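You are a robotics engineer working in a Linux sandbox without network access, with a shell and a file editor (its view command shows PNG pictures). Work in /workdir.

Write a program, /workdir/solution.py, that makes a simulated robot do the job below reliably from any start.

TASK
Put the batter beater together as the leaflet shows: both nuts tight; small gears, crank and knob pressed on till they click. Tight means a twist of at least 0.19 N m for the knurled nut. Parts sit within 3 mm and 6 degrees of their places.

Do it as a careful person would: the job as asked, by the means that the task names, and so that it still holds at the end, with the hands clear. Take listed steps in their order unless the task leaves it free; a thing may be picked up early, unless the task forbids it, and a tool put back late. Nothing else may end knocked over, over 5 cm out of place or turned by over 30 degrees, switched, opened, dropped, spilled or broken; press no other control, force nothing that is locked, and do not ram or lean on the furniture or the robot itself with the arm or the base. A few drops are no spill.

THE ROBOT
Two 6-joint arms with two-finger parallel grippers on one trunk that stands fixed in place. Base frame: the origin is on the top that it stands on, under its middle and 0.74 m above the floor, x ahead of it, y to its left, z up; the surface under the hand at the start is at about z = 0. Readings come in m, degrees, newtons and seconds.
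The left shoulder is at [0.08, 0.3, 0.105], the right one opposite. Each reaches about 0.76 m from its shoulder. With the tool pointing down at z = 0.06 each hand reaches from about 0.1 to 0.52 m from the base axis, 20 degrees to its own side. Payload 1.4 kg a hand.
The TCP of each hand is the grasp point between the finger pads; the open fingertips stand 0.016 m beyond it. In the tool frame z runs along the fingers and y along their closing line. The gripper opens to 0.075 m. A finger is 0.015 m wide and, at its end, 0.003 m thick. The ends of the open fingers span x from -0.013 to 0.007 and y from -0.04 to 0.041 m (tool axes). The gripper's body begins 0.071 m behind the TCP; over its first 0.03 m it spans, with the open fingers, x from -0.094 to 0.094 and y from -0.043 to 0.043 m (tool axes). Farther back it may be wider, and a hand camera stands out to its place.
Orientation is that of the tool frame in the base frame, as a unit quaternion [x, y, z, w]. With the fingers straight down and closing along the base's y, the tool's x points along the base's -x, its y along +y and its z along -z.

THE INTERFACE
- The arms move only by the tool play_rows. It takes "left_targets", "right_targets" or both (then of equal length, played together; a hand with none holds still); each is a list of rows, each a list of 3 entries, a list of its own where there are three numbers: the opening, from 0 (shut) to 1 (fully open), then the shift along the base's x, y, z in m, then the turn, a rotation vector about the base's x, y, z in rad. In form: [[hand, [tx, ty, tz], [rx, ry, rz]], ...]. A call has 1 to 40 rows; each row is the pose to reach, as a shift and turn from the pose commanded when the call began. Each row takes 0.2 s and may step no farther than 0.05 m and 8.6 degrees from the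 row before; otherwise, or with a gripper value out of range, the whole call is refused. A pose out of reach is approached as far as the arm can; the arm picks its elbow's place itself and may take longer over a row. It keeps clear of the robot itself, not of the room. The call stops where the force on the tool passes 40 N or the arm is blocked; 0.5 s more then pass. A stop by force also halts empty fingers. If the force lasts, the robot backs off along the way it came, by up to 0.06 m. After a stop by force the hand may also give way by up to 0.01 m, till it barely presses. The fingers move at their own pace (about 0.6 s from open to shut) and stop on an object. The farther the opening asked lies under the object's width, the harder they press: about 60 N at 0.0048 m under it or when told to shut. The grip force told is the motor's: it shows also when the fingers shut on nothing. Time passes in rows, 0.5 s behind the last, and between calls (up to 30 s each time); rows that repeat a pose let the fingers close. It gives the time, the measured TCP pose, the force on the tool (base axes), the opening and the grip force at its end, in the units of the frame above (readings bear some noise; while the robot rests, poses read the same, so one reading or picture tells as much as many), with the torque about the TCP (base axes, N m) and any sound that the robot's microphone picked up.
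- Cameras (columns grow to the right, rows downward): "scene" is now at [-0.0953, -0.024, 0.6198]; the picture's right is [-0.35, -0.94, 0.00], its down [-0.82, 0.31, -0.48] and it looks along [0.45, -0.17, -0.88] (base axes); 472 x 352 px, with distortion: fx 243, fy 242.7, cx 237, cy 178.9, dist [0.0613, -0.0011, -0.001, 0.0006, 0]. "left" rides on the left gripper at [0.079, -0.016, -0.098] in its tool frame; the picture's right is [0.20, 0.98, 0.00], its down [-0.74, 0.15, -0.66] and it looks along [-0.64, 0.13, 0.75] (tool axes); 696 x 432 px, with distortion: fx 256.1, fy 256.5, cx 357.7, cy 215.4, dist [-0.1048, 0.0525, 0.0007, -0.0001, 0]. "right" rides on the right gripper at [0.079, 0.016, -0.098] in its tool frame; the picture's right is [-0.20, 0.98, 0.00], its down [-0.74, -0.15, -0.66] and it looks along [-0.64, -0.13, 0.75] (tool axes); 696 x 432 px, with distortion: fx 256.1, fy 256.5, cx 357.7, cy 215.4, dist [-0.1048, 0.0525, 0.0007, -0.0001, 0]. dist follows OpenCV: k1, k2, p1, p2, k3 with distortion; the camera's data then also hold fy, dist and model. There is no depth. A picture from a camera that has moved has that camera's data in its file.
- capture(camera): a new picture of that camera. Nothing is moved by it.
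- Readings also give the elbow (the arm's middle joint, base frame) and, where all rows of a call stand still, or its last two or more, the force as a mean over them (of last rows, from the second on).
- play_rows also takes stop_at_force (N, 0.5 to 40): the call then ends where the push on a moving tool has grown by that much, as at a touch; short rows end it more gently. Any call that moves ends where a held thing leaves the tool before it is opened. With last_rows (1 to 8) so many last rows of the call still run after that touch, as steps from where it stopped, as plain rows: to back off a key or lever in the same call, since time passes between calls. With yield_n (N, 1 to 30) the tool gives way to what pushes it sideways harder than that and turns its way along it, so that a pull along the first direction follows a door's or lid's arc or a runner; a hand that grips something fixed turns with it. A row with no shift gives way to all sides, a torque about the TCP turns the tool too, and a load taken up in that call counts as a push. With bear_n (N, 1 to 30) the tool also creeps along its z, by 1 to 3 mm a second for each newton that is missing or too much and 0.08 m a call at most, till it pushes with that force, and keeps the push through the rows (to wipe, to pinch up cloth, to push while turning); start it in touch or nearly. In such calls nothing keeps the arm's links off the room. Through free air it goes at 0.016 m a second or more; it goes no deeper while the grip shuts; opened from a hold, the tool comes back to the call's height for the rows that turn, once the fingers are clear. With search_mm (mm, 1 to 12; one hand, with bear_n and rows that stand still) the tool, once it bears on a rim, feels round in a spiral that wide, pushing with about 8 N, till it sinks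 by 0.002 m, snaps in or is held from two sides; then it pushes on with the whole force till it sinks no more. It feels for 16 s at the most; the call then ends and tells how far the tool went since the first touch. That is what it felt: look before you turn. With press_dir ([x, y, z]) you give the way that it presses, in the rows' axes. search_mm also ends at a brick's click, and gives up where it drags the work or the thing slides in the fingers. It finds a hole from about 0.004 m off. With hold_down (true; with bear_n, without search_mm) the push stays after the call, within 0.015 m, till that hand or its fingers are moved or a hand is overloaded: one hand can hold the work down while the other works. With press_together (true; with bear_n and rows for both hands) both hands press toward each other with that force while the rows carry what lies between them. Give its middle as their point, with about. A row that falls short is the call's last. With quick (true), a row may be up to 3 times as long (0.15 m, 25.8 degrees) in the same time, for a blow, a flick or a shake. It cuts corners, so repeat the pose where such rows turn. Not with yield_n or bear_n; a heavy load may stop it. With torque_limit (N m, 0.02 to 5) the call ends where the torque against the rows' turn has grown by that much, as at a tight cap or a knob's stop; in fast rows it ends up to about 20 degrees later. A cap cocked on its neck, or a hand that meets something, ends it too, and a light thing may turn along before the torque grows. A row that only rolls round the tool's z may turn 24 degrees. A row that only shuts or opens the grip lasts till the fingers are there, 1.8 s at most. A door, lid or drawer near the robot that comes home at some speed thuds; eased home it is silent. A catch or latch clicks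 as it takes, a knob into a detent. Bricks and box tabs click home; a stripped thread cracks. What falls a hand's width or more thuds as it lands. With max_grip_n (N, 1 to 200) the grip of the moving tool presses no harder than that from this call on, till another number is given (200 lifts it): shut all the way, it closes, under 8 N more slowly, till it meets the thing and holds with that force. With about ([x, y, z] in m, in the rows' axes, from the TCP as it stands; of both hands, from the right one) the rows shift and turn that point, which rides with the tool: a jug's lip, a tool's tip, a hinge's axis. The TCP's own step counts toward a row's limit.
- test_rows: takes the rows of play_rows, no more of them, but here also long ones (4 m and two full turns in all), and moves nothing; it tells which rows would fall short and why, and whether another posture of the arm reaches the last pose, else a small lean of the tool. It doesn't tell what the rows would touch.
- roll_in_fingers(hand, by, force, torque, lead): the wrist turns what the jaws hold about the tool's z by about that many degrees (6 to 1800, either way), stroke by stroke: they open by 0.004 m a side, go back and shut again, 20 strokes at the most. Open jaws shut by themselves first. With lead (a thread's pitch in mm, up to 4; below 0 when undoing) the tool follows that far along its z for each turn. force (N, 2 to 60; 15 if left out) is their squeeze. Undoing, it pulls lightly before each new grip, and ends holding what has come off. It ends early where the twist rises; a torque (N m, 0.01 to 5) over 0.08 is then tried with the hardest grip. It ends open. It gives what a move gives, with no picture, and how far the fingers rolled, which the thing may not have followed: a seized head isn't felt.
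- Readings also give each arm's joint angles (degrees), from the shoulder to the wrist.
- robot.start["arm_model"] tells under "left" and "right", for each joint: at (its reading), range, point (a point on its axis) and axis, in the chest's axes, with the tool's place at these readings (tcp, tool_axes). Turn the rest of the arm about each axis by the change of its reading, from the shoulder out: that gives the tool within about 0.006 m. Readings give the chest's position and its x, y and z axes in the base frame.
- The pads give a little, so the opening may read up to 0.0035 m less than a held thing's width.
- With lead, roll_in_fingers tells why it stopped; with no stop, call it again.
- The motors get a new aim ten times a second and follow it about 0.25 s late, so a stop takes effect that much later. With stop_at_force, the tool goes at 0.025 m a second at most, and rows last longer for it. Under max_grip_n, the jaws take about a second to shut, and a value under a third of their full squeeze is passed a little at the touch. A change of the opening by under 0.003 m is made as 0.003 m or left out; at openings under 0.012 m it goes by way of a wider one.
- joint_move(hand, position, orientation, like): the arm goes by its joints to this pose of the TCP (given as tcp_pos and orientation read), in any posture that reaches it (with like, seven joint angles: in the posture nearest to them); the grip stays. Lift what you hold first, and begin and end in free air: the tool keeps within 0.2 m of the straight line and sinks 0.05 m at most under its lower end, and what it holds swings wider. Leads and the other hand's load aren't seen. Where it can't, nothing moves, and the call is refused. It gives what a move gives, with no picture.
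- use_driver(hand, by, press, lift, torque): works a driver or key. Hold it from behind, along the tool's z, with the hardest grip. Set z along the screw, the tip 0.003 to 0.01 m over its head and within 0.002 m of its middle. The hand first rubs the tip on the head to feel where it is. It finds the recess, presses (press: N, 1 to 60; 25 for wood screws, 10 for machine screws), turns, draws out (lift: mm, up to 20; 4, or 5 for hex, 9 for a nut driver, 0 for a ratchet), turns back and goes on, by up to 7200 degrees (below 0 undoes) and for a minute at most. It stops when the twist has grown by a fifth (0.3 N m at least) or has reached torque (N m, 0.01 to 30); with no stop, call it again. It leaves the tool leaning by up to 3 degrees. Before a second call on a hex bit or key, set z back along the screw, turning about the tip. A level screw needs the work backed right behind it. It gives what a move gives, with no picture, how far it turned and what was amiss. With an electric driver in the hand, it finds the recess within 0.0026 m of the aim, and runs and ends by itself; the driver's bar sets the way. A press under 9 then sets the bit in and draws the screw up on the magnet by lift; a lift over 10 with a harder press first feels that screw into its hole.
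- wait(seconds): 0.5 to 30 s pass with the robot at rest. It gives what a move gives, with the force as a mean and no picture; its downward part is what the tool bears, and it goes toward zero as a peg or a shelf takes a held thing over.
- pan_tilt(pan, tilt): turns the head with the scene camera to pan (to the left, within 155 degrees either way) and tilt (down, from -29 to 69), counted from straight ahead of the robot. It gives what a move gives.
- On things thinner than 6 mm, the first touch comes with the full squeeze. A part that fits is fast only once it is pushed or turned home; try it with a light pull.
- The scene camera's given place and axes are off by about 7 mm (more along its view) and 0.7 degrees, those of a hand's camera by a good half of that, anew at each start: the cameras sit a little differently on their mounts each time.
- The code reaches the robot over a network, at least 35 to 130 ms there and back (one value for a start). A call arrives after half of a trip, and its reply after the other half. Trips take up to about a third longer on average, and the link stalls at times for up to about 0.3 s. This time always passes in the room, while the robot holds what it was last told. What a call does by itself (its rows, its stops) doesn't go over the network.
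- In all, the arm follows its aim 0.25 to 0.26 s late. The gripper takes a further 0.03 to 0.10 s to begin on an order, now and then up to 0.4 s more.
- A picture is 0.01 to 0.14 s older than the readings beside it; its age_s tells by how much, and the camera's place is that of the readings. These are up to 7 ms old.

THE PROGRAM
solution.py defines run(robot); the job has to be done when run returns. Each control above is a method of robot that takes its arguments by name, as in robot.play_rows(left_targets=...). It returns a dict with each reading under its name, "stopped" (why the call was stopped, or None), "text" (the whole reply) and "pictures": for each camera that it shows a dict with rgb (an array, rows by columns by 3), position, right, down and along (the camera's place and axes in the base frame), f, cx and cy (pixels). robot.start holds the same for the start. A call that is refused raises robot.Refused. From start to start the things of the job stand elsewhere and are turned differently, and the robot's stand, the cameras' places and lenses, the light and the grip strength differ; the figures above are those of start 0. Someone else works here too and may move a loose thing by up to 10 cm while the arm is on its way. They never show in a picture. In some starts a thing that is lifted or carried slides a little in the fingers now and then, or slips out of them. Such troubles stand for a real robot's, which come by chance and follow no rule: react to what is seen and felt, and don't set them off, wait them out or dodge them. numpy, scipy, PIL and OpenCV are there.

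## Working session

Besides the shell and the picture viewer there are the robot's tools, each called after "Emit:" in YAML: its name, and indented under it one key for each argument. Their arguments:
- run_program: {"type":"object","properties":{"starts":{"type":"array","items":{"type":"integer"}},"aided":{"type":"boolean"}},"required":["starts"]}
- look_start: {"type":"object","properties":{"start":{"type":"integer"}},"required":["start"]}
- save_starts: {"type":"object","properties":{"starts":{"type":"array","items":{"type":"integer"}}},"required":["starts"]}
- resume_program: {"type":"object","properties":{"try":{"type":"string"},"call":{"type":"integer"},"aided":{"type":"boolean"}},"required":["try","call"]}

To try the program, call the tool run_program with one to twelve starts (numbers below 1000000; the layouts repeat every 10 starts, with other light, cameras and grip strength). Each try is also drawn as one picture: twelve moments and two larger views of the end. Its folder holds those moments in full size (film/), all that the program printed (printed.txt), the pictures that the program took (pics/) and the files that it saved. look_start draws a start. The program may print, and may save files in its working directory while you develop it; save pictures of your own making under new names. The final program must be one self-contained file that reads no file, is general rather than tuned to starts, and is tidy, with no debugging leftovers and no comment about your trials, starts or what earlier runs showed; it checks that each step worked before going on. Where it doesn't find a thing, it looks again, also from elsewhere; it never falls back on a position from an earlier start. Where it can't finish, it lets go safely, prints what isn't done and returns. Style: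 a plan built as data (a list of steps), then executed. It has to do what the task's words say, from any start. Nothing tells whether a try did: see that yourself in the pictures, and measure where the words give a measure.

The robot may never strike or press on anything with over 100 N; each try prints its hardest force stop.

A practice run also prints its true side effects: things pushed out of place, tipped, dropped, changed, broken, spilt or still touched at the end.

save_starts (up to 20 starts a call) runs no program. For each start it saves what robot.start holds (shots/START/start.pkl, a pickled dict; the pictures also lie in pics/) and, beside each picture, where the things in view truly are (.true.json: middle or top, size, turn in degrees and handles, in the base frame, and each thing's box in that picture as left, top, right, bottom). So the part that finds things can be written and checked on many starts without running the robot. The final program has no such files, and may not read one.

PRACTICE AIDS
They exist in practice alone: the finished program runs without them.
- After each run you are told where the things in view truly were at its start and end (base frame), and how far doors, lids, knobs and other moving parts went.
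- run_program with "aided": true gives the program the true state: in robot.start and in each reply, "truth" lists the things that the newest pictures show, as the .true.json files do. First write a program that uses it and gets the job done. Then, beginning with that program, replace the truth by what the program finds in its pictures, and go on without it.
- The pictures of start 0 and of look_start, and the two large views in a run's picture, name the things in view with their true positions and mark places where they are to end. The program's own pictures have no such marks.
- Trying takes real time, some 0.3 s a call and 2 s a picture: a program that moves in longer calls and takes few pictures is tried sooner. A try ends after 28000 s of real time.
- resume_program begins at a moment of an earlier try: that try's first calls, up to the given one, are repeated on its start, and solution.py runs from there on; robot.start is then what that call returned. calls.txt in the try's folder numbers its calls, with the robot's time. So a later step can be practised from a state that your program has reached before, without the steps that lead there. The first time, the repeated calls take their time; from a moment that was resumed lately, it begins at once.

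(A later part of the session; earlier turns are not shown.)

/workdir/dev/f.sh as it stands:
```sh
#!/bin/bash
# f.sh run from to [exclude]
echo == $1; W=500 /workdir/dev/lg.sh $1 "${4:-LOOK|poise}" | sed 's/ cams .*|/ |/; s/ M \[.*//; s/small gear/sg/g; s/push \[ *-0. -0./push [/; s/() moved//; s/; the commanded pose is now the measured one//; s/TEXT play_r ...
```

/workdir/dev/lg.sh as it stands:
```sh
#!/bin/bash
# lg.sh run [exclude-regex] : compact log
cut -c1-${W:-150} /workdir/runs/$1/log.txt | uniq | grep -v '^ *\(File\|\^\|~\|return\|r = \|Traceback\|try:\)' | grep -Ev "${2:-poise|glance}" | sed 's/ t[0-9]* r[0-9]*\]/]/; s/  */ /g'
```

```bash
cd /workdir && cat dev/harness.py dev/ex10.py dev/ex18.py dev/st.py; cat dev/heldstat.py; cat dev/bf2.py; ls runs | tail -30
```

```text
# ================================================================ DEV HARNESS
import os, pickle, time, sys, traceback
np.set_printoptions(precision=2, suppress=True, linewidth=200)
LOG = open('log.txt', 'w', buffering=1)
class Dev:
    calls = 0; t = 0; truth = {}; n = 0; t0 = time.time(); rec = []; tag = ''
_print = print
def say(*a): _print(f'[{Dev.calls} t{Dev.t:.0f} r{time.time()-Dev.t0:.0f}]', *a, file=LOG)
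def mm(v): return np.round(np.asarray(v) * 1e3, 1)
def dev6(P): return f'{mm(P[:3,3])} {np.round(rotation_of(P)/DEG,1)}'
_call = Rig.call
def call(self, control, **a):
    Dev.calls += 1
    r = _call(self, control, **a)
    Dev.t = r.get('time_s', Dev.t)
    if control not in ('capture', 'test_rows'): Dev.last = r
    if r.get('truth'): Dev.truth = r['truth']
    if control == 'test_rows' and 'short' in r['text']: say('TEST', r['text'][:150])
    if control not in ('capture', 'test_rows'):
        odd = [l for l in r['text'].splitlines() if not l.startswith(('left_', 'right_', 'left joints', 'right joints', 'time_s', 'chest', 'head'))]
        odd = ' / '.join(odd)
        if odd != getattr(Dev, 'odd', ''): say('TEXT', control, odd[:600])
        Dev.odd = odd
    return r
Rig.call = call
_play = Arm.play
def play(self, path, **o):
    q0, a0, b = self.motors, self.aim, self.droop(self.q)
    try: return _play(self, path, **o)
    finally: Dev.rec.append((Dev.calls, self.hand, q0, a0, np.array(path), b, self.motors, self.gap, self.load and self.load.kind))
Arm.play = play
def wrap_(cls, name, after=None, before=None):
    f = getattr(cls, name)
    def g(self, *a, **k):
        c = Dev.calls; b = before(self, *a, **k) if before else None
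        r = f(self, *a, **k)
        if after: after(self, r, Dev.calls - c, b, *a, **k)
        return r
    setattr(cls, name, g)
wrap_(Arm, 'poise', lambda s, r, n, b, pose, pts, tol: say(f'  poise {n}x miss {mm(b)} -> {mm(s.miss(pose, pts))} h {mm((carry(s.tool, pts) - carry(pose, pts))[:, 2])} bias {s.bias/DEG}'),
      lambda s, pose, pts, tol: s.miss(pose, pts))
wrap_(Arm, 'dip', lambda s, r, n, b, pt, h, *a: say(f'  dip {n}x left {mm(carry(s.tool, pt)[2] - h)} dq {(s.q - b)/DEG}'), lambda s, pt, h, *a: s.q)
wrap_(Arm, 'rub', lambda s, r, n, b, pose, pt, *a: say(f'  rub {a} off {mm(carry(s.tool, pt) - carry(pose, pt))}'))
wrap_(Arm, 'push', lambda s, r, n, b, pt, f, *t: say(f'  push {f} {t} moved {mm(carry(s.tool, pt) - b)} F {Dev.last[s.hand+"_contact_force"]} M {Dev.last[s.hand+"_moment"]}'), lambda s, pt, *a: carry(s.tool, pt))
wrap_(Job, 'take', lambda s, r, n, b, way, thing: say(f'  took gap {mm(way.arm.gap)} N {Dev.last[way.arm.hand+"_grip_force"]} off {dev6(thing.grip @ way.grasp.pose)}'),
      lambda s, way, thing: say(f'TAKE {thing.kind} {way.arm.hand} p{way.grasp.pitch/DEG:.0f} w{mm(way.grasp.width)} c{way.cost:.1f} at {mm(thing.middle)} up {thing.pose[2,2]:.2f}'))
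wrap_(Arm, 'holds', lambda s, r, n, b: r or say('  NOT HELD gap', mm(s.gap)))
wrap_(Job, 'look_for', lambda s, r, n, b, kinds, *a: say('  LOOKED', n, 'calls; lacks', [k for k in LOOKS if s.room.lacks(k)], [(t.kind, mm(t.middle).tolist(), round(t.pose[2, 2], 2)) for k in kinds for t in s.room.loose(k)]), lambda s, kinds, *a: say('LOOK FOR', kinds, a))
wrap_(Job, 'attempt', before=lambda s, step: say('STEP', step.name))
def print(*a):
    e = sys.exc_info()[2]
    say('PRINT', *a, '<' + '>'.join(f.name for f in traceback.extract_tb(e) if f.name not in ('g', 'do', 'attempt')) if e else '')
wrap_(Job, 'put_down', before=lambda s, arm, pose: say('PUT DOWN', dev6(pose)))
wrap_(Job, 'height', lambda s, r, n, b, arm, step, seat: say(f'  height {mm(r)} of {mm(step.travel)}', dev6(inv(seat) @ arm.tool @ arm.load.grip)))
wrap_(Job, 'lower', lambda s, r, n, b, *a: s.height(*a))
wrap_(Job, 'press', lambda s, r, n, b, *a: s.height(*a))
wrap_(Job, 'is_home', lambda s, r, n, b, step: say('CHECK', step.name, r, dev6(inv(s.seat(step)) @ s.threaded.pose), truths(step.kind)[:120]))
def nuts(): return ' '.join(f"z{t['centre'][2]*1e3:.0f} y{t.get('yaw')} t{t.get('tilt')}" for t in Dev.truth if ('nut' in t['name'] and t['centre'][2] > .1) or 'stand' in t['name'])
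wrap_(Job, 'gauge', lambda s, r, n, b, step, *a: step.kind == 'nut' and say(f'  nut h {mm(r[0])} twist before {b} {nuts()}'), lambda s, *a: getattr(Dev, 'tw', None))
wrap_(Job, 'tighten', lambda s, r, n, b, arm, path: say('  TIGHTEN', r, n, 'calls, last', arm.twist, 'gap', mm(arm.gap)))
wrap_(Job, 'stroke', lambda s, r, n, b, *a: say(f'  stroke {r[-1]/DEG:.0f}'))
wrap_(Arm, 'set_gap', before=lambda s, *a, **k: setattr(Dev, 'tw', Dev.last[s.hand + '_moment'][2] if hasattr(Dev, 'last') else None))
def overlay(fit, picture, points, size=420):
    views = fit.views; fit.views = [v for v in views if v[0] is picture]
    tr = list(fit.trace(range(len(fit.things)))); fit.views = views
    px = picture.project(points); c = (px.min(0) + px.max(0)) / 2; h = max(np.ptp(px, axis=0).max() / 2 + 30, 55); h = min(h, 350)
    s = size / (2 * h); x0, y0 = c - h
    i = cv2.warpAffine(np.ascontiguousarray(picture.rgb[..., ::-1]), np.array([[s, 0, -x0 * s], [0, s, -y0 * s]]), (size, size), flags=cv2.INTER_CUBIC)
    i = (255 * (i / 255.) ** .8).astype(np.uint8)
    for t in tr:
        for p, r in zip(t['pixels'], t['rows']):
            cv2.circle(i, tuple(int(v) for v in (p - [x0, y0]) * s * 16), 12, (0, 255, 0) if t['thing'] == len(fit.things) - 1 else (255, 0, 255), -1, cv2.LINE_AA, 4)
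    return np.ascontiguousarray(i[::-1, ::-1])
_locate = Glance.locate
def locate(self, thing):
    t0 = time.process_time(); c = _locate(self, thing); Dev.n += 1
    pts = np.vstack([carry(self.where(thing), thing.shape.sparse), self.focus.data])
    ims = [overlay(self, p, pts) for p, _ in self.views]
    name = f'g{Dev.calls:04d}_{thing.kind.replace(" ", "")}'
    while os.path.exists(name + '.jpg'): name += '_'
    im = np.hstack(ims); cv2.putText(im, f'{name} {c:.2f}', (3, 14), 0, .5, (0, 255, 255), 1); cv2.imwrite(name + '.jpg', im)
    k = [f for f in self.frames[thing] if isinstance(f, tuple)][-1]; m = self.motion(k)
    cams = ' '.join(f"{p.camera[0]}{mm(self.pose(f)[:3,3] - (self.rig.chains[p.camera].tool(p.joints[p.camera]) @ self.rig.chains[p.camera].mount)[:3,3])}" for p, f in self.views)
    others = ' '.join(f'{t.kind[:3]}{self.clearness(t):.2f}' for t in self.numbers if t is not thing)
    say(f'  glance {thing.kind} {c:.2f} moved {mm(m[:3])} {np.round(m[3:]/DEG,1)} cams {cams} | {others}')
    return c
Glance.locate = locate
class _P(pickle.Pickler):
    def persistent_id(self, o):
        if o is Dev.robot: return ('robot', 0)
        if isinstance(o, Shape): return ('shape', next(k for k, v in SHAPES.items() if v is o))
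        if isinstance(o, Step): return ('step', o.name)
        if isinstance(o, type) and o.__module__ == Shape.__module__: return ('class', o.__name__)
class _U(pickle.Unpickler):
    def persistent_load(self, p):
        return Dev.robot if p[0] == 'robot' else SHAPES[p[1]] if p[0] == 'shape' else globals()[p[1]] if p[0] == 'class' else next(s for s in PLAN if s.name == p[1])
def save(job, tag=''):
    with open(f's{Dev.calls:04d}.pkl', 'wb') as f: _P(f).dump((job, Dev.calls))
    pickle.dump(Dev.rec, open('rec.pkl', 'wb')); say('SAVED', tag)
def start(robot, path=None):
    Dev.robot = robot
    if path is None: return Job(robot)
    job, Dev.calls = _U(open(path, 'rb')).load()
    if not hasattr(job, 'arms'): job.arms, job.threaded, job.lost, job.room.unseen, job.room.missed = list(job.rig.arms.values()), None, [], 0, []
    return job
def truths(kind=None):
    return ' '.join(f"{t['name'].split()[-1]}{mm(t['centre']).astype(int).tolist()}y{t.get('yaw')}t{t.get('tilt')}" for t in Dev.truth if 'centre' in t and t['centre'][2] > .045 and (kind is None or kind.split()[-1] in t['name']))
import fcntl, ctypes, gc
def _slot(*a):
    while True:
        for k in range(4):
            f = open(f'/tmp/slot{k}', 'a')
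            try: fcntl.flock(f, fcntl.LOCK_EX | fcntl.LOCK_NB); Dev.slot = f; return
            except OSError: f.close()
        import select; select.select([], [], [], 1)
def _free(*a):
    gc.collect(); ctypes.CDLL('libc.so.6').malloc_trim(0)
    if getattr(Dev, 'slot', None): Dev.slot.close(); Dev.slot = None
wrap_(Calibration, '__init__', before=_slot); wrap_(Job, 'survey', _free); wrap_(Job, 'look_for', _free)
def run(robot):
    job = start(robot, RESUME)
    try:
        if RESUME is None: job.survey(); save(job, 'survey'); say('lacks', [k for k in LOOKS if job.room.lacks(k)])
        for step in PLAN[:UPTO]:
            if step.name not in job.built: job.do(step); save(job, step.name)
        _print('all done')
    except Exception:
        say(traceback.format_exc()); save(job); _print('failed', step.name)
    job.finish()
SEARCHES = 24
_thread = Job.thread
def thread(self, arm, step):
    if Dev.drops.pop(step.name, None):
        thing = arm.load
        goal = arm.chain.reach(shift((step.travel + 1.5 * HOVER) * Z) @ self.seat(step) @ inv(thing.grip))
        path = self.room.space(arm).way(goal)
        if path is not None:
            aims = arm.rows_through(path); aims = aims[:min(Dev.rng.integers(2, 7), max(2, len(aims) // 2))]
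            rows = arm.targets(aims); wider = min(1, (max(arm.grasp.span, arm.gap) + 10 * MM) / WIDEST)
            for row in rows[arm.hand + '_targets'][-2:]: row[0] = wider
            self.rig.call('play_rows', **rows); arm.aim, arm.opening = aims[-1], wider
            say('DROP', step.name, 'at', mm(arm.tool[:3, 3]))
            arm.set_gap(0)
            raise Stopped('staged drop')
    return _thread(self, arm, step)
Job.thread = thread
wrap_(Job, 'look_for', lambda s, r, n, b, kinds, *a: say('  TRUTH', [(t['name'], mm(t['centre']).astype(int).tolist(), t.get('tilt')) for t in Dev.seen.values() if any(k.split()[-1] == t['name'].split()[-1] for k in kinds)]), lambda s, *a: setattr(Dev, 'seen', {}))
_call2 = Rig.call
def call2(self, control, **a):
    if time.time() - Dev.t0 > 4700: raise RuntimeError('out of time')
    r = _call2(self, control, **a)
    for t in r.get('truth') or []:
        if 'centre' in t and hasattr(Dev, 'seen'): Dev.seen[(t['name'], *np.round(np.array(t['centre']) * 100))] = t
    return r
Rig.call = call2
def run(robot):
    job = start(robot, RESUME)
    Dev.rng = np.random.default_rng(int(robot.start['pictures']['scene']['rgb'].sum()))
    odds = {'pot': .25, 'beater': .25, 'bridge': .35, 'small gear': .45, 'drive gear': .5, 'sleeve': .35, 'cover': .4, 'nut': .45, 'crank': .7, 'knob': .8}
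    Dev.drops = {step.name: Dev.rng.random() < odds[step.kind] for step in PLAN}
    say('PLANNED', [k for k, v in Dev.drops.items() if v])
    try:
        job.survey(); save(job, 'survey'); say('lacks', [k for k in LOOKS if job.room.lacks(k)])
        for step in PLAN[:UPTO]:
            if step.name not in job.built: job.do(step); save(job, step.name)
        _print('all done')
        job.finish()
    except Exception:
        say(traceback.format_exc()); save(job); _print('failed', step.name)
# load a saved state offline: from st import *; job=load('018_start0/s0185')
import sys,glob,pickle,numpy as np,time
G={'__name__':'<run_path>'}
src=''.join(open(f).read() for f in sorted(glob.glob('/workdir/src/*.py')))
exec(compile(src,'src','exec'),G); globals().update({k:v for k,v in G.items() if k!='__name__'})
np.set_printoptions(precision=2, suppress=True, linewidth=200)
class _U(pickle.Unpickler):
    def persistent_load(self, p):
        return None if p[0]=='robot' else SHAPES[p[1]] if p[0]=='shape' else G[p[1]] if p[0]=='class' else next(s for s in PLAN if s.name==p[1])
def load(p): return _U(open(f'/workdir/runs/{p}.pkl','rb')).load()[0]
def rec(r): return pickle.load(open(f'/workdir/runs/{r}/rec.pkl','rb'))
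def mm(v): return np.round(np.asarray(v)*1e3,1)
def dev6(P): return f'{mm(P[:3,3])} {np.round(rotation_of(P)/DEG,1)}'
def nearest(job,arm,q=None):
    mid,rad,links=arm_spheres(arm.chain.frames(arm.q if q is None else q),arm.gap); out=[]
    for t in job.room.things:
        if t.grip is None:
            d,i=cKDTree(t.cloud).query(mid); k=np.argmin(d-rad); out.append((mm(d[k]-rad[k]),t.kind,links[k],mm(carry(inv(arm.tool),mid[k])),mm(carry(inv(t.pose),t.cloud[i[k]]))))
    return sorted(out,key=lambda o:o[0])[:3]
import re,glob,sys,collections,numpy as np
D=collections.defaultdict(list);big=[]
for f in sorted(glob.glob(f'/workdir/runs/{sys.argv[1]}_start*/log.txt')):
    held=False;last=None
    for l in open(f):
        m=re.match(r'\[(\d+) ',l)
        if not m:continue
        c=int(m[1])
        if 'TAKE' in l: pitch=re.search(r' p(-?\d+) ',l)[1];held=False;k=0
        if ' took ' in l: held=True
        if 'STEP' in l or 'PUT DOWN' in l or 'height' in l and 'nut' in kind or '-2.]' in l and 'push' in l: held=False
        g=re.search(r'glance (.*?) ([\d.]+) moved \[(.*?)\] \[(.*?)\]',l)
        if g:
            kind=g[1]
            if held and c!=last:
                v=np.array(g[3].split(),float);D[kind,k>0].append((float(g[2]),np.linalg.norm(v)))
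                if np.linalg.norm(v)>1.8 and 'small' not in kind: big.append(f"{f.split('/')[3][-2:]}:{c} {kind} p{pitch} k{k} c{g[2]} {v} {g[4]}")
                k+=1
            last=c
for k in sorted(D):
    a=np.array(D[k]);print(k,len(a),'clear',np.percentile(a[:,0],[0,10,50]).round(2),'moved',np.percentile(a[:,1],[50,90,100]).round(1))
print('\n'.join(re.sub(' +',' ',b) for b in big))
from rp import *
import st
r=Run(sys.argv[1]);call=int(sys.argv[2]);job=r.job(call);p=r.pic(job,call)
built=list(job.built.values());focus=[built[-1].middle]
print('gravity',np.round(gravity(p.joints[p.camera]),2), json.load(open(r.files[call][:-4]+'.json')).get('age_s'))
for x in r.R:
    if call-5<=x[0]<=call and x[1]==p.camera: print(x[0],len(x[4]),'aim',np.round(x[4][-1]/DEG,2),'mot',np.round(x[6]/DEG,2))
P0=PLAY.copy()
for k in (1,2,4,8):
    PLAY[:]=P0*k
    g=Glance(job.rig,[p],focus);g.add_built(built);g.refine(None,(3,2,1.5))
    print(k,np.round(g.x[g.unknowns[p]][:6]*3*PLAY/DEG,2),np.round(g.x[g.unknowns[p]][6:],1),[float(round(g.clearness(t),2)) for t in built])
024_start10
024_start11
024_start12
024_start13
024_start14
024_start15
024_start16
024_start17
024_start18
024_start19
025_start0
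025_start1
026_start0
026_start1
027_start20
027_start22
027_start23
027_start24
027_start25
027_start26
027_start28
027_start29
028_start30
028_start31
028_start32
028_start34
028_start35
028_start36
028_start37
028_start39
```

```bash
cd /workdir && cat src/f_robot.py src/g_room.py
```

```text
# ---------------------------------------------------------------- driving the robot

WIDEST = 0.075
HOVER = 9 * MM
SHOULDER = np.eye(6)[1]
SHAKING = np.outer(np.linspace(1, 0, 15) * (-1) ** np.arange(15), [0.8, -1.6, 1.4, -1.6, 1.5, 1.2]) * DEG
RUBBING = SHAKING * [1.5, 0.7, 0.8, 1.15, 1.15, 1.15]


class Stopped(Trouble):
    """A move ended early on a force or a torque."""


class Arm:
    """One arm: where its motors are, where they were told to go, and what it holds."""

    def __init__(self, rig, hand):
        self.rig, self.hand, self.chain = rig, hand, Chain(hand)
        self.load = self.grasp = None
        self.opening, self.bias = 1.0, np.zeros(6)
        self.read(rig.robot.start)
        self.aim = self.motors
        self.lens = Picture(hand, rig.robot.start["pictures"][hand])
        self.camera_drift = carry(self.lens.pose, inv(self.chain.read_mount)[:3, 3]) - rig.robot.start[hand + "_tcp_pos"]

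    def read(self, reply):
        self.motors = self.chain.motors(reply[self.hand + "_joint angles"], reply[self.hand + "_tcp_pos"])
        self.gap, self.twist = reply[self.hand + "_finger_gap"], reply[self.hand + "_moment"][2]
        self.force = np.linalg.norm(reply[self.hand + "_contact_force"])

    @property
    def q(self):
        """The motors' angles less what the gears give under their push."""
        lag = self.aim - self.motors
        return self.motors - BACKLASH * np.tanh(lag / (0.2 * DEG)) - SAG * STIFFNESS * lag

    @property
    def tool(self):
        return self.chain.tool(self.q)

    @property
    def eye(self):
        return (self.tool @ self.chain.mount)[:3, 3]

    @property
    def carried(self):
        """Points on what the hand holds, in the tool's frame."""
        return self.load and carry(self.load.grip, self.load.shape.sparse)

    def holds(self):
        """Whether the fingers' gap still suits what they have taken."""
        return max(0.5 * self.grasp.width, 0.75 * self.grasp.width - 1.5 * MM) < self.gap < self.grasp.width + 2.5 * MM

    def mirrored(self, degrees):
        """This arm's joint vector for one that is given for the right arm."""
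        return np.array(degrees) * DEG * np.where([1, 0, 0, 0, 1, 1], -self.chain.side, 1)

    def strain(self, q, point, force, torque=(0, 0, 0)):
        """How far the motors must be aimed beyond q to exert a force at a point of the tool's frame, and a torque."""
        frames = self.chain.frames(q)
        return jacobian(frames, carry(frames[6], point)).T @ np.r_[force, torque] / STIFFNESS

    def droop(self, q):
        """How far the joints hang behind their aim from the load, apart from friction."""
        if not self.load:
            return self.bias
        return self.bias + self.strain(q, carry(self.load.grip, self.load.shape.middle), PARTS[self.load.kind].weight * Z)

    def rows_through(self, path, pace=1):
        """Joint vectors along a path, close enough together to be rows."""
        aims = [self.aim]
        for end in path:
            start = aims[-1]
            poses = self.chain.read_pose(np.linspace(start, end, 9))
            steps = np.linalg.norm(np.diff(poses[:, :3, 3], axis=0), axis=1) / 0.047
            swings = np.linalg.norm(rotation_of(inv(poses[:-1]) @ poses[1:]), axis=1) / (8.2 * DEG)
            count = 8 * max(steps.max(), swings.max(), np.abs(end - start).max() / (80 * DEG)) / pace
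            aims += list(np.linspace(start, end, 2 + int(count))[1:])
        return aims[1:]

    def targets(self, aims):
        """The robot's rows for some joint vectors, as the argument that names this hand."""
        start, rows, swing = self.chain.read_pose(self.aim), [], np.zeros(3)
        for pose in self.chain.read_pose(np.array(aims)):
            short = rotation_of(pose @ inv(start))
            swing = min(short, short - 2 * np.pi * unit(short), key=lambda vector: np.linalg.norm(vector - swing))
            rows.append([self.opening, (pose[:3, 3] - start[:3, 3]).tolist(), swing.tolist()])
        return {self.hand + "_targets": rows}

    def follows(self, path):
        """Whether the robot, which keeps its arms well apart, would go along a path."""
        aims = self.rows_through(path)
        return "short" not in self.rig.call("test_rows", **self.targets(aims[::-1 - len(aims) // 40][::-1]))["text"]

    def play(self, path, **options):
        """Aims the motors at one joint vector after another."""
        aims = self.rows_through(path, 2 if options.get("quick") else 1)
        while aims:
            swings = rotation_of(self.chain.read_pose(np.array(aims[:40])) @ inv(self.chain.read_pose(self.aim)))
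            count = np.argmax(np.r_[np.linalg.norm(swings, axis=1) > 160 * DEG, True])
            some, aims = aims[:count], aims[count:]
            reply = self.rig.call("play_rows", **self.targets(some), **options)
            if reply["stopped"]:
                self.aim = self.motors
                raise Stopped(f"the {self.hand} arm was stopped: {reply['stopped']}")
            if "out of reach" in reply["text"]:
                self.aim = self.motors + self.droop(self.motors) + FRICTION * np.sign(some[-1] - self.motors)
                raise Trouble(f"the {self.hand} arm fell short")
            self.aim = some[-1]

    def move(self, path, **options):
        """Takes the joints through a path, leading each by its friction."""
        aims, last = [], self.q
        lead = np.clip(self.aim - last - self.droop(last), -FRICTION, FRICTION)
        for q in path:
            sense = np.sign(q - last) * (np.abs(q - last) > 0.02 * DEG)
            lead, last = np.where(sense == 0, lead, sense * FRICTION), q
            aims.append(q + lead + self.droop(q))
        self.play(aims, **options)

    def line(self, pose, stride=0.012, pivot=(0, 0, 0)):
        """Moves the tool straight to a pose, by about a stride in each row."""
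        start = self.tool
        step, swing = pose[:3, 3] - start[:3, 3], rotation_of(inv(start) @ pose)
        count = 1 + int((np.linalg.norm(step) + 0.1 * np.linalg.norm(swing)) / stride)
        path = self.chain.reach(np.array([shift(share * step) @ start @ turn(share * swing)
                                          for share in np.arange(1, count + 1) / count]), pivot)
        if (slack(path) < 0).any():
            raise Trouble(f"the {self.hand} arm cannot go straight to where it is needed")
        self.move(path)

    def lowered(self, q, point, height):
        """The joint vector in which the shoulder alone has brought a point of the tool's frame to a height."""
        for _ in range(2):
            frames = self.chain.frames(q)
            here = carry(frames[6], point)
            q = q + SHOULDER * (height - here[2]) / jacobian(frames, here)[2, 1]
        return q

    def miss(self, pose, points):
        """How far beside their places in a pose some points of the tool's frame would come down."""
        places = carry(pose, points)
        q = self.lowered(self.q, points.mean(axis=0), places[:, 2].mean())
        return np.linalg.norm((carry(self.chain.tool(q), points) - places) * [1, 1, 0.3], axis=1).max()

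    def poise(self, pose, points, tolerance):
        """Hovers so that the shoulder alone can bring the tool down to a pose.

        A fading shake frees the joints of their friction, so that they stay put while the shoulder moves.
        """
        middle = points.mean(axis=0)
        q = self.lowered(self.chain.reach(pose, middle), middle, carry(pose, middle)[2] + HOVER)
        if slack(q) < 0:
            raise Trouble(f"the {self.hand} arm cannot reach where it is needed")
        for gain in (0.6, 0.4, 0.3):
            self.play(q + self.droop(q) + SHAKING)
            self.bias = self.bias + gain * np.clip(q - self.q, -1 * DEG, 1 * DEG)
            if self.miss(pose, points) < tolerance:
                break

    def dip(self, point, height, tries=1):
        """Lowers a point of the tool's frame to a height by the shoulder alone; tells how far above that it stays."""
        q = self.lowered(self.q, point, height)
        aim = self.aim + SHOULDER * (q + FRICTION + self.droop(q) - self.aim)
        for _ in range(tries):
            self.play([aim + share * (self.aim - aim) for share in (0.6, 0.35, 0.17, 0.06, 0)])
            left = carry(self.tool, point)[2] - height
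            if left < 1.2 * MM:
                break
            aim = self.aim + 0.8 * min(3 * MM / left, 1) * (self.lowered(self.q, point, height) - self.q)
        return left

    def rub(self, pose, pivot, twist=0.0):
        """Shakes the tool about a pose beyond what it bears on, twisting to and fro round an upright through a point."""
        place = carry(pose, pivot)
        swings = turns(2, twist * np.sin(np.linspace(0, 2 * np.pi, len(RUBBING))))
        q = self.chain.reach(shift(place) @ swings @ shift(-place) @ pose, pivot)
        if (slack(q) < -1.5 * DEG).any():
            raise Trouble(f"the {self.hand} arm has no room to feel for a fit")
        self.play(q + self.droop(q[-1]) + RUBBING)

    def push(self, point, force, torque=(0, 0, 0)):
        """Bears with a force and a torque on what holds a point of the tool's frame."""
        self.play(np.linspace(self.aim, self.q + self.droop(self.q) + self.strain(self.q, point, force, torque), 5)[1:])

    def set_gap(self, gap, **options):
        self.opening = float(np.clip(gap / WIDEST, 0, 1))
        self.play([self.aim] * 2, **options)


class Rig:
    """The robot with its two arms and its cameras."""

    def __init__(self, robot):
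        self.robot, self.heard = robot, ""
        self.arms = {hand: Arm(self, hand) for hand in HANDS}
        self.chains = {hand: arm.chain for hand, arm in self.arms.items()}

    def call(self, control, **arguments):
        try:
            reply = getattr(self.robot, control)(**arguments)
        except self.robot.Refused as refusal:
            raise Trouble(f"the robot refused {control}: {refusal}") from refusal
        self.heard += reply["text"]
        for arm in self.arms.values():
            if arm.hand + "_tcp_pos" in reply:
                arm.read(reply)
        return reply

    def other(self, arm):
        return next(other for other in self.arms.values() if other is not arm)

    def capture(self, camera):
        picture = Picture(camera, self.call("capture", camera=camera)["pictures"][camera])
        if camera in HANDS:
            arm = self.arms[camera]
            arm.motors = joint_angles(arm.chain.read_base, shift(-arm.camera_drift) @ picture.pose @ inv(arm.chain.read_mount))
            picture.pose = arm.tool @ arm.chain.mount
        picture.joints = {hand: arm.q for hand, arm in self.arms.items()}
        picture.gaps = {hand: arm.gap for hand, arm in self.arms.items()}
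        picture.blockers = robot_solids(self.chains, picture)
        return picture


# ---------------------------------------------------------------- the room, and keeping clear of it

MAST = [(max(0.02 - 0.37 * z, -0.11), 0, z, 0.048 if z < 0.08 else 0.04) for z in np.arange(0.03, 0.7, 0.035)]
FEET = [(0.066, side * y, 0.04, 0.038) for side in (1, -1) for y in (0.22, 0.26, 0.3, 0.34, 0.38)]
BODY = np.array(MAST + FEET)
PARKED = (-60, -35, 105, 75, 0, 0)
HANDS_APART = 0.015
PASSING = 0.025
FARTHEST = 0.645
LEVELS = np.array([0, 7.9, 17]) * MM


class Thing:
    """A thing in the room: lying loose, held in a hand, or in its place in the beater."""

    def __init__(self, kind, pose):
        self.kind, self.shape, self.pose = kind, SHAPES[kind], pose
        self.grip = self.base = self.seat = None

    @property
    def middle(self):
        return carry(self.pose, self.shape.middle)

    @property
    def cloud(self):
        return carry(self.pose, self.shape.cloud)

    def squared(self):
        """The pose that stands squarely on the table, the board or the plates' rest, if the thing about does."""
        up = Z * np.sign(self.pose[2, 2])
        pose = shift(self.middle) @ turn(np.cross(self.pose[:3, 2], up)) @ shift(-self.middle) @ self.pose
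        pose[:3, :3] = Rotation.align_vectors([up, pose[:3, 0]], [Z, X], [np.inf, 1])[0].as_matrix()
        lowest = min(carry(pose, self.shape.cloud)[:, 2].min(), pose[2, 3])
        pose[2, 3] += min(LEVELS - lowest, key=abs)
        change = (carry(pose, self.shape.cloud) - self.cloud)[:, 2]
        return pose if np.ptp(change) < 4.5 * MM and abs(change.mean()) < 3.6 * MM else None

    def loosely(self, fit, spread):
        """The thing's frame for a fit: free to slide, and also to tip unless it stands squarely."""
        pose, swing = self.squared(), spread / self.shape.radius
        spreads = [spread] * 3 + [swing] * 3 if pose is None else [spread, spread, 0.2 * MM, 0, 0, swing]
        return [shift(self.middle), fit.loose(spreads), shift(-self.middle) @ (self.pose if pose is None else pose)]

    def overlaps(self, other):
        """Whether two things that were found would fill the same place."""
        if other.grip is not None or "board" in (self.kind, other.kind):
            return False
        smaller, larger = sorted((self, other), key=lambda thing: thing.shape.radius)
        return np.mean(cKDTree(larger.cloud).query(smaller.cloud)[0] < 4 * MM) > 0.3


class Room:
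    """What is known to stand on the table. While things are looked for, all room up to some height counts as taken."""

    def __init__(self, rig):
        self.rig, self.things, self.clutter = rig, [], np.zeros((0, 3))
        self.unseen, self.far_side, self.rng = 0.175, 0.57, np.random.default_rng(0)
        self.missed = []

    def first(self, kind):
        return next((thing for thing in self.things if thing.kind == kind), None)

    def lacks(self, kind):
        return LOOKS[kind].count - sum(thing.kind == kind for thing in self.things)

    def loose(self, kind):
        return [thing for thing in self.things if thing.kind == kind and thing.base is None]

    def credit(self, thing):
        """Below 1 where a thing of this kind was looked for in vain before, or where no hand could take it."""
        vain = sum(other.kind == thing.kind and np.linalg.norm(other.middle - thing.middle) < 0.02 for other in self.missed)
        return 0.75 ** (vain + (thing.middle[0] > FARTHEST))

    def floor(self, points):
        """Height of the table or the parts board under some points."""
        heights = np.zeros(points.shape[:-1])
        board = self.first("board")
        if board:
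            inside = np.abs(carry(inv(board.pose), points)[..., :2]) < board.shape.cloud[:, :2].max(axis=0)
            heights[inside.all(axis=-1)] = LEVELS[1]
        return heights

    def resting(self, shape, pose):
        """The pose raised or lowered till the shape touches the floor."""
        points = carry(pose, shape.cloud)
        return shift(0, 0, (self.floor(points) - points[:, 2]).max()) @ pose

    def space(self, arm, without=(), parked=False):
        """The free space for an arm without some things, with the other arm where it is or parked."""
        clouds = [thing.cloud for thing in self.things if thing.grip is None and thing not in without]
        other = self.rig.other(arm)
        return Space(self, arm, np.vstack(clouds + [self.clutter, [(9, 9, 9)]]), other.mirrored(PARKED) if parked else other.q)


def room_between(ours, theirs):
    """For each posture: the least distance from the spheres round an arm to some others, each as middles and radii."""
    distances = cdist(ours[0].reshape(-1, 3), theirs[0]) - theirs[1]
    return (distances.min(axis=1).reshape(len(ours[0]), -1) - ours[1]).min(axis=1)


class Space:
    """Tells how far an arm stays from everything else, and finds it a way.

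    The robot refuses to come near itself by its own reckoning of where its arms are, so that counts beside the truth.
    """

    def __init__(self, room, arm, cloud, other):
        self.room, self.arm, self.tree, self.extra = room, arm, cKDTree(cloud), 5 * MM
        self.other = {True: np.zeros((0, 4)), False: BODY}
        self.keep_from(other)

    def keep_from(self, q):
        """Takes up the room that the other arm needs at a joint vector."""
        other = self.room.rig.other(self.arm)
        for truly, frames in ((True, other.chain.frames(q)), (False, other.chain.read_frames(q))):
            middles, radii, links = arm_spheres(frames, other.gap, other.carried, True)
            self.other[truly] = np.vstack([self.other[truly], np.c_[middles, radii + truly * (links == 6) * HANDS_APART]])

    def margins(self, q, gap, load=None):
        """For each joint vector, the room left above the floor and the room left to all else.

        A load is given as points in the tool's frame.
        """
        if not len(q):
            return np.zeros((2, 0))
        frames, wide = self.arm.chain.frames(q), []
        for truly, others in self.other.items():
            middles, radii, links = arm_spheres(frames if truly else self.arm.chain.read_frames(q), gap, load, True)
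            far = links > (0 if truly else 1)
            wide.append(room_between((middles[:, far], radii[far]), (others[:, :3], others[:, 3])))
        hand, trunk = links == 6, links < 2
        folded = np.linalg.norm(middles[:, hand, None] - middles[:, None, trunk], axis=-1) - radii[hand, None] - radii[trunk]
        wide = np.min([*wide, folded.min(axis=(1, 2))], axis=0) - self.extra
        middles, radii, links = arm_spheres(frames, gap, load)
        nearest = np.minimum(self.tree.query(middles[:, links > 0], distance_upper_bound=0.075)[0],
                             self.room.far_side - middles[:, links > 0, 0]) - radii[links > 0]
        low = middles[:, links > 1, 2] - np.maximum(self.room.floor(middles[:, links > 1]), self.room.unseen) - radii[links > 1]
        return np.minimum([low.min(axis=1), np.minimum(wide, nearest.min(axis=1))], 0.035)

    def clearance(self, q, load=None):
        """Room left round the arm for each joint vector; negative also where it is out of reach."""
        result, reached = np.full(len(q), -1.0), slack(q) > 0
        result[reached] = self.margins(q[reached], self.arm.gap, load).min(axis=0)
        return result

    def way(self, goal):
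        """Joint vectors that lead from where the arm is to a goal, passing things at a safe distance."""
        arm, rng = self.arm, self.room.rng
        load, ends = arm.carried, np.array([arm.q, goal])
        tips, snug = arm.chain.tool(ends)[:, :3, 3], self.clearance(ends, load=load) - 3 * MM

        def spare(q):
            away = cdist(arm.chain.tool(q)[:, :3, 3], tips)
            return self.clearance(q, load=load) - np.minimum((snug + 0.15 * away).min(axis=1), PASSING)

        def passable(start, end):
            count = 3 + int(np.abs(end - start) @ REACHES / 0.015)
            line = np.linspace(start, end, count)[1:-1]
            return all((spare(line[first::4]) >= 0).all() for first in range(min(4, len(line))))

        if passable(*ends):
            return [goal]
        raised = [q + np.array([0, -back, 0, -tip, 0, 0]) * DEG for q in ends for back in (6, 14, 25, 40) for tip in (0, 25)]
        around = np.array(raised)[rng.integers(len(raised), size=150)]
        blend = rng.random((150, 6)) * (rng.random((150, 6)) < 0.5)
        around += blend * (around[::-1] - around) + rng.standard_normal((150, 6)) * np.array([12, 12, 15, 15, 15, 20]) * DEG
        nodes = np.vstack([raised, around])
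        nodes = np.vstack([ends, nodes[spare(nodes) > 3 * MM][:70]])
        costs = cdist(nodes * (REACHES + 0.1), nodes * (REACHES + 0.1)) + 0.03
        costs[0, 1], proven = np.inf, set()
        for _ in range(400):
            lengths, before = dijkstra(costs, indices=0, return_predecessors=True)
            if np.isinf(lengths[1]):
                break
            route = [1]
            while route[0]:
                route.insert(0, before[route[0]])
            for leg in set(zip(route, route[1:])) - proven:
                if not passable(*nodes[list(leg)]):
                    costs[leg] = np.inf
                    break
                proven.add(leg)
            else:
                return list(nodes[route[1:]])
        return None
```

```bash
cd /workdir && C=220 dev/f.sh 028_start39 100 150; echo; C=220 dev/f.sh 028_start35 335 380
```

```text
== 028_start39
[100] glance beater 1.66 moved [ 0.8 -1. 0.1] [ 0.2 -0.2 0. ] | 
[103] dip 1x left -0.3 dq [-0.35 1.96 0.14 0.03 0.01 -0. ]
[104] took gap 10.6 N 58.2 off [-0.8 -0. 0. ] [-0.1 -0.1 -0.2]
[106] glance beater 1.56 moved [-0.1 -0. -0.3] [ 0.1 -0.3 -0. ] | 
[113] glance beater 1.10 moved [ 1.6 -0.2 -1.4] [ 0.6 4.5 -0.2] | sta0.74 pot1.27
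[113] glance beater 1.06 moved [-4.6 0.5 4.8] [-1. -1.7 -0.4] | sta0.74 pot1.20
[113] glance beater 1.03 moved [-1.8 0.1 0.5] [-1.2 -4.7 -0.4] | sta0.74 pot1.21
[118] glance beater 0.96 moved [-0.5 0. 0.3] [-0. 0.4 0. ] | sta0.78 pot1.25
[118] glance beater 1.04 moved [-4. 0.3 -1.6] [ -1.8 -11.3 1.1] | sta0.78 pot1.24
[118] glance beater 1.03 moved [-3.9 0.3 -1.6] [ -1.4 -10.7 2.7] | sta0.78 pot1.24
[122] glance beater 0.99 moved [0.3 0.1 0.3] [-0.6 -0.9 0.3] | sta0.80 pot1.19
[122] glance beater 1.06 moved [-3.7 0.3 -1.6] [ -1.8 -11.4 0.9] | sta0.80 pot1.18
[122] glance beater 1.07 moved [-3.8 0.5 3.1] [-1. -9.8 2.8] | sta0.80 pot1.18
[124] dip 1x left 0.1 dq [-0.13 3.43 0.03 -0.55 0.2 0. ]
[124] height 47.1 of 55.0 [-2.4 -1. 47.1] [ 1. -0.1 -0.3]
[125] height 27.8 of 55.0 [-2. -4. 27.8] [-0.8 0.5 0.1]
[126] height 7.5 of 55.0 [-3.2 -5.4 7.4] [-0.8 0.5 0.2]
[127] height 2.0 of 55.0 [-4.1 -6.6 2. ] [-1.8 0.5 -0.5]
[128] push [ -2.]  [-0.1 0.1 -0.3] F [1.5, -0.2, 1.0]
[132] glance beater 0.77 moved [-2.9 -0.4 1.4] [ 1.8 -0. 0. ] | sta0.79 pot1.31
[132] CHECK first beater True [-2.9 -0.4 1.4] [ 1.8 -0. -0. ] stand[322, 138, 82]y-93.0t0 beater[336, 165, 77]y-48.0t0 beater[240, -160, 65]y-12.0t0
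[132] SAVED first beater
[132] STEP second beater
[132] TAKE beater left p30 w11.7 c0.2 at [ 248.5 -157.9 64.9] up 1.00
[139] glance beater 1.63 moved [ 0.3 -0. 0.2] [0.1 0.1 0. ] | 
[144] dip 2x left 0.7 dq [-0.07 1. -0.22 0.14 0.02 -0.01]
[145] took gap 10.6 N 57.5 off [0.4 0. 0.3] [ 0. 0.1 -0. ]
[147] glance beater 1.62 moved [ 0.4 -0. 0.7] [-0.4 0.1 0.2] | 

== 028_start35
[342] TRUTH [('wire beater', [184, -120, 77], 0), ('wire beater', [295, 114, 15], 103)]
[342] STEP second beater
[342] TAKE beater left p70 w11.7 c2.4 at [300.9 111.5 15.1] up -0.22
[346] glance beater 1.05 moved [-3.6 0.5 -0. ] [-0. 0. 0.4] | 
[346] glance beater 1.05 moved [-5.4 0.3 -0.1] [-0.1 0. 0.4] | 
[346] glance beater 1.05 moved [-5.9 0.2 -0.1] [-0.1 0. 0.4] | 
[350] dip 1x left -0.1 dq [-0.04 2.06 -0.13 0.1 -0.09 -0. ]
[351] took gap 10.7 N 49.7 off [ 0.8 0.1 -0.3] [ 0.2 -0. 0. ]
[353] glance beater 1.40 moved [-3.8 0.7 3.8] [-0. -3.5 0.3] | 
[360] glance beater 0.68 moved [ 1.6 -0.3 1.3] [0. 0.3 0.6] | sta0.85 pot1.07 bea1.24
[360] glance beater 0.79 moved [ 0.2 -0.1 5.1] [0.3 3.4 0.5] | sta0.86 pot1.09 bea1.26
[360] glance beater 0.69 moved [ 1.3 -0.1 2.9] [2.6 1.4 1.7] | sta0.86 pot1.09 bea1.26
[365] glance beater 0.74 moved [-0.4 0. 0.9] [ 0. 0.8 -0. ] | sta0.87 pot1.07 bea1.18
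[365] glance beater 0.79 moved [-4.5 0.1 2.5] [-0.7 3.1 -0.5] | sta0.87 pot1.08 bea1.18
[365] glance beater 0.70 moved [-0.1 -0. 1.8] [ 0.1 -0.3 0.3] | sta0.87 pot1.08 bea1.17
[370] glance beater 0.76 moved [-1.6 0. 1.4] [ 0. 2.3 -0.1] | sta0.84 pot1.11 bea1.14
[370] glance beater 0.96 moved [3.2 0.9 4.6] [-8.7 2.1 -3.6] | sta0.85 pot1.12 bea1.14
[370] glance beater 0.87 moved [5. 0.3 1.8] [-11.2 -1.1 -4.6] | sta0.86 pot1.12 bea1.14
[373] dip 1x left 0.5 dq [ 0.14 1.98 -0.03 -0.06 -0.03 0.01]
[373] height 47.5 of 55.0 [-0.1 -0.6 47.5] [-0.8 -0.4 0.2]
[374] height 25.2 of 55.0 [ 0.4 0.6 25.2] [-0.3 -0. 0. ]
[375] height 3.6 of 55.0 [1.5 0.7 3.6] [-0. -0.1 -0.2]
[376] height -3.6 of 55.0 [-0.5 0.9 -3.6] [0.1 0.1 0.1]
[377] push [ -2.]  [-0.3 0.5 -0.5] F [-0.9, 1.1, 0.9]
```

```bash
cd /workdir && cat src/b1_solids.py | sed -n 1,260p
```

```text
# ---------------------------------------------------------------- solid models

FACES = 20


def hull(points):
    """A convex solid as a fixed number of bounding planes."""
    planes = np.unique(ConvexHull(points).equations.round(7), axis=0)
    return planes[np.arange(FACES) % len(planes)]


def hidden(eye, points, solids):
    """Which points lie behind one of the convex solids."""
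    if not len(solids) or not len(points):
        return np.zeros(len(points), bool)
    planes = solids.reshape(-1, 4).astype(np.float32)
    rays = points - eye
    rays = (rays - 0.4 * MM * unit(rays)).astype(np.float32)
    slope = planes[:, :3] @ rays.T + np.float32(1e-12)
    reach = (-(planes[:, :3] @ eye + planes[:, 3]).astype(np.float32)[:, None] / slope).reshape(len(solids), FACES, -1)
    slope = slope.reshape(reach.shape)
    enter = np.where(slope < 0, reach, 0).max(axis=1)
    leave = np.where(slope > 0, reach, 1).min(axis=1)
    return (np.maximum(enter, 0) < np.minimum(leave, 1)).any(axis=0)


def moved_solids(solids, pose):
    return solids @ inv(pose)


def box_corners(low, high):
    return np.array(list(itertools.product(*zip(low, high))), float)


def thinned(points, cell):
    """One of the points for each cell of a grid."""
    return points[np.unique((points / cell).round(), axis=0, return_index=True)[1]]


def fill(low, high):
    """Spheres, as rows of middle and radius, that about fill a box."""
    low, high = np.array(low), np.array(high)
    radius = (high - low).min() / 2
    counts = 1 + np.ceil((high - low - 2 * radius) / (1.4 * radius) - 0.01).astype(int)
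    grid = [np.linspace(a + radius, b - radius, count) for a, b, count in zip(low, high, counts)]
    return np.array([(*middle, 1.15 * radius) for middle in itertools.product(*grid)])


class Round:
    """An upright piece, given in mm: a profile of (radius, height) swept round a point or a rectangle.

    The kind "hole" only has rims, "wall" is a thin shell, and "room" takes up space without an outline.
    Corners of the profile that are named in unseen make no edge in a picture.
    """

    def __init__(self, profile, at=(0, 0), half=(0, 0), kind="solid", unseen=()):
        self.profile, self.unseen = np.array(profile, float) * MM, unseen
        self.at, self.half, self.kind = np.array(at) * MM, np.array(half) * MM, kind
        ends = self.profile[[0, -1]] * [0, 1]
        self.sides = unit(np.diff(np.vstack([ends[0], self.profile, ends[1]]), axis=0))

    def outline(self, radius, step):
        """Points of the core, outward directions, for the cross-section of this radius."""
        count = max(3, int(radius * np.pi / 2 / step))
        cores, outs = [], []
        for quarter, corner in enumerate(([1, 1], [-1, 1], [-1, -1], [1, -1])):
            angles = (quarter + (np.arange(count) + 0.5) / count) * np.pi / 2
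            cores.append(np.tile(self.half * corner, (count, 1)))
            outs.append(np.c_[np.cos(angles), np.sin(angles)])
            out = np.round([np.cos((quarter + 1) * np.pi / 2), np.sin((quarter + 1) * np.pi / 2)])
            run = np.abs(out[::-1]) * self.half
            along = np.linspace(-1, 1, int(1.2 * run.sum() / step))
            cores.append(out * self.half + along[:, None] * run)
            outs.append(np.tile(out, (len(along), 1)))
        return np.vstack(cores) + self.at, np.vstack(outs)

    def edges(self, eye, step):
        """Rows of point, direction, weight and place in the profile for what may show as an edge."""
        rows = [np.zeros((0, 8))]
        if self.kind == "room":
            return rows[0]
        for index, (radius, height) in enumerate(self.profile):
            if index in self.unseen:
                continue
            core, out = self.outline(radius, step)
            flat = core + radius * out
            away, above = np.sum((eye[:2] - flat) * out, axis=1), eye[2] - height
            below_side, above_side = self.sides[index:index + 2]
            first, second = (side[1] * away - side[0] * above > 0 for side in (below_side, above_side))
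            bend = below_side[0] * above_side[1] - below_side[1] * above_side[0]
            if self.kind == "hole":
                weight = np.full(len(flat), float((above > 0) == (index > 0)))
            else:
                weight = (first != second) * (bend > 0) + (first & second) * (abs(bend) > 0.5) * 0.4
            rows.append(np.c_[flat, np.full(len(flat), height), -out[:, 1], out[:, 0], 0 * weight, weight,
                              np.full(len(flat), index)][weight > 0])
        if self.kind != "hole":
            rows += self.flanks(eye, step)
        return np.vstack(rows)

    def flanks(self, eye, step):
        rows = []
        corners = np.unique(box_corners(-self.half, self.half), axis=0)
        for index, (low, high) in enumerate(zip(self.profile, self.profile[1:])):
            rise = high - low
            count = int(round(np.linalg.norm(rise) / step))
            if rise[1] < 0.5 * MM or not count or {index, index + 1} <= set(self.unseen):
                continue
            share = (np.arange(count) + 0.5) / count
            section = low + share[:, None] * rise
            for corner in corners:
                toward = eye[:2] - self.at - corner
                cosine = (low[0] + rise[0] / rise[1] * (eye[2] - low[1])) / np.linalg.norm(toward)
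                if abs(cosine) >= 1:
                    continue
                for angle in heading(toward) + np.arccos(cosine) * np.array([1, -1]):
                    out = np.array([np.cos(angle), np.sin(angle)])
                    if (out * corner >= 0).all():
                        rest = np.tile([*unit(np.r_[rise[0] * out, rise[1]]), 1], (count, 1))
                        rows.append(np.c_[self.at + corner + section[:, :1] * out, section[:, 1], rest, index + share])
        return rows

    def solids(self):
        """Convex solids just inside the piece, for what it hides."""
        if self.kind in ("hole", "room"):
            return []
        angles = (np.arange(16) + 0.5) * np.pi / 8
        out = np.c_[np.cos(angles), np.sin(angles)]
        core = self.at + np.sign(out) * self.half
        solids = []
        for low, high in zip(self.profile, self.profile[1:]):
            if high[1] - low[1] < 1.1 * MM:
                continue
            ends = [(low[0] - 0.2 * MM, low[1] + 0.1 * MM), (high[0] - 0.2 * MM, high[1] - 0.1 * MM)]
            rings = np.array([np.c_[core + (r - cut) * out, np.full(16, z)] for r, z in ends for cut in (0, 0.5 * MM)])
            if self.kind == "wall":
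                solids += [hull(rings[:, [k - 1, k]].reshape(-1, 3)) for k in range(16)]
            else:
                solids.append(hull(rings[::2].reshape(-1, 3)))
        return solids

    def surface(self):
        """Points on the skin, for keeping clear of it."""
        if self.kind == "hole":
            return np.zeros((0, 3))
        step = np.clip(0.08 * (self.half.max() + self.profile[:, 0].max()), 2.5 * MM, 5 * MM)
        path = self.profile if self.kind == "wall" else np.vstack([self.profile[0] * [0, 1], self.profile,
                                                                   self.profile[-1] * [0, 1]])
        points = []
        for low, high in zip(path, path[1:]):
            for radius, height in np.linspace(low, high, 2 + int(np.linalg.norm(high - low) / step)):
                core, out = self.outline(radius, step)
                points.append(np.c_[core + radius * out, np.full(len(out), height)])
        if self.half.all():
            grid = [np.linspace(a - h, a + h, 2 + int(2 * h / step)) for a, h in zip(self.at, self.half)]
            points.append(np.array(list(itertools.product(*grid, self.profile[[0, -1], 1]))))
        return thinned(np.vstack(points), 0.7 * step)


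class Teeth:
    """A ring of thin upright fins, given in mm by the corners of one as (radius, height)."""

    at = half = np.zeros(2)

    def __init__(self, count, profile):
        self.profile, self.turns = np.array(profile) * MM, turns(2, np.arange(count) * 2 * np.pi / count)
        self.corners = carry(self.turns, np.insert(self.profile, 1, 0, axis=1))

    def edges(self, eye, step):
        rows = []
        for index, run in enumerate(np.diff(self.corners, axis=1).swapaxes(0, 1)):
            count = max(1, round(np.linalg.norm(run[0]) / step))
            rows += [np.c_[self.corners[:, index] + share * run, unit(run), np.tile([0.6, index], (len(run), 1))]
                     for share in (np.arange(count) + 0.5) / count]
        return np.vstack(rows)

    def solids(self):
        fin = box_corners(*(np.insert(end, 1, 0) + side * 0.3 * MM * (X - Y + Z) for end, side in ((self.profile.min(axis=0), 1), (self.profile.max(axis=0), -1))))
        return [hull(corners) for corners in carry(self.turns, fin)]

    def surface(self):
        return self.corners.reshape(-1, 3)


class Shape:
    """A rigid thing made of upright pieces."""

    def __init__(self, *pieces):
        self.pieces = pieces
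        self.solids = np.array([solid for piece in pieces for solid in piece.solids()])
        self.cloud = np.vstack([piece.surface() for piece in pieces])
        self.middle = (self.cloud.min(axis=0) + self.cloud.max(axis=0)) / 2
        self.radius = np.linalg.norm(self.cloud - self.middle, axis=1).max()
        self.sparse = thinned(self.cloud, np.clip(0.1 * self.radius, 3 * MM, 12 * MM))
        self.height = self.cloud[:, 2].max()
        self.overturn = shift(self.height * Z) @ turns(1, np.pi)
        self.is_round = not any(piece.at.any() or piece.half.any() for piece in pieces)

    def edges(self, eye, spacing):
        """Edge rows as seen from the eye, about this angle apart, with their piece's number."""
        rows = []
        for number, piece in enumerate(self.pieces):
            distance = max(np.linalg.norm(eye - [*piece.at, piece.profile[:, 1].mean()]), 0.08)
            found = piece.edges(eye, spacing * distance)
            rows.append(np.c_[found, np.full(len(found), number)])
        return np.vstack(rows)


class Gripper:
    """The fingers at a given gap and the hand behind them, in the tool's frame."""

    OUTER_EDGE = np.array([(5.9, 2.74, 14.53), (5.93, 7.62, -12.67), (5.84, 23.63, -50.73), (5.8, 24.5, -71)]) * MM
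    FAR_EDGE = np.array([(-6.5, -0.12, 13.11), (-28.13, 0.75, -10.85), (-55.57, 2.86, -40.57), (-84, 4, -71)]) * MM
    TIP_EDGE = np.array([(4.07, 0.1, 14.76), (-6.88, 0.08, 14.07)]) * MM
    SECTIONS = np.array([(16, -5, 0, 2.5), (-12, -29, 0.7, 7.5), (-51, -65, 2.9, 23.7), (-71, -84, 3.5, 24.5)]) * MM
    MIDDLE = 0.6 * MM * Y
    BODY = (((-0.094, -0.043, -0.102), (0.007, 0.043, -0.068)), ((-0.08, -0.036, -0.2), (-0.008, 0.036, -0.1)))
    HEELS = np.array([(-86, y, -58, 10) for y in (-24, -8, 8, 24)]) * MM
    CAMERA = (((0.062, -0.034, -0.126), (0.098, 0.034, -0.086)), ((-0.01, -0.02, -0.15), (0.07, 0.02, -0.11)))

    def __init__(self, gap):
        self.lines, pieces = [], [box_corners(*box) for box in self.BODY]
        for side in (1, -1):
            outer, far, tip = ((edge + gap / 2 * Y) * [1, side, 1] + self.MIDDLE
                               for edge in (self.OUTER_EDGE, self.FAR_EDGE, self.TIP_EDGE))
            self.lines += [outer[:2], outer[1:3], far[:2], far[1:3], tip]
            rings = [[(x, side * (y + gap / 2), z) for x in (6 * MM, back) for y in (inner, outside)]
                     for z, back, inner, outside in self.SECTIONS] + self.MIDDLE
            pieces += [rings[k:k + 2].reshape(-1, 3) for k in range(3)]
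        self.solids = np.array([hull(piece) for piece in pieces])
        self.spheres = np.vstack([fill(*box) for box in self.BODY + self.CAMERA] + [self.HEELS, self.finger(gap, 1), self.finger(gap, -1)])

    def finger(self, gap, side):
        spheres = []
        for z in np.array([14.6, 12, 8.7, 4.7, 0, -5.5, -12, -19, -27, -37, -49, -62]) * MM:
            back, inner, outer = (np.interp(-z, -self.SECTIONS[:, 0], column) for column in self.SECTIONS.T[1:])
            spheres.append(fill((back, gap / 2 + inner, z - (outer - inner) / 2), (6 * MM, gap / 2 + outer, z + (outer - inner) / 2)))
        return np.vstack(spheres) * [1, side, 1, 1] + np.r_[self.MIDDLE, 0]

    def edges(self, eye, spacing):
        rows = []
        for number, (start, end) in enumerate(self.lines):
            share = np.linspace(0.06, 0.94, 14)
            rows.append(np.c_[start + share[:, None] * (end - start), np.tile([*unit(end - start), 1], (14, 1)),
                              share, np.full(14, number)])
        return np.vstack(rows)


@functools.lru_cache(maxsize=None)
def gripper_at(tenths):
    return Gripper(tenths * 0.1 * MM)


def gripper(gap):
    return gripper_at(round(gap / (0.1 * MM)))
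```

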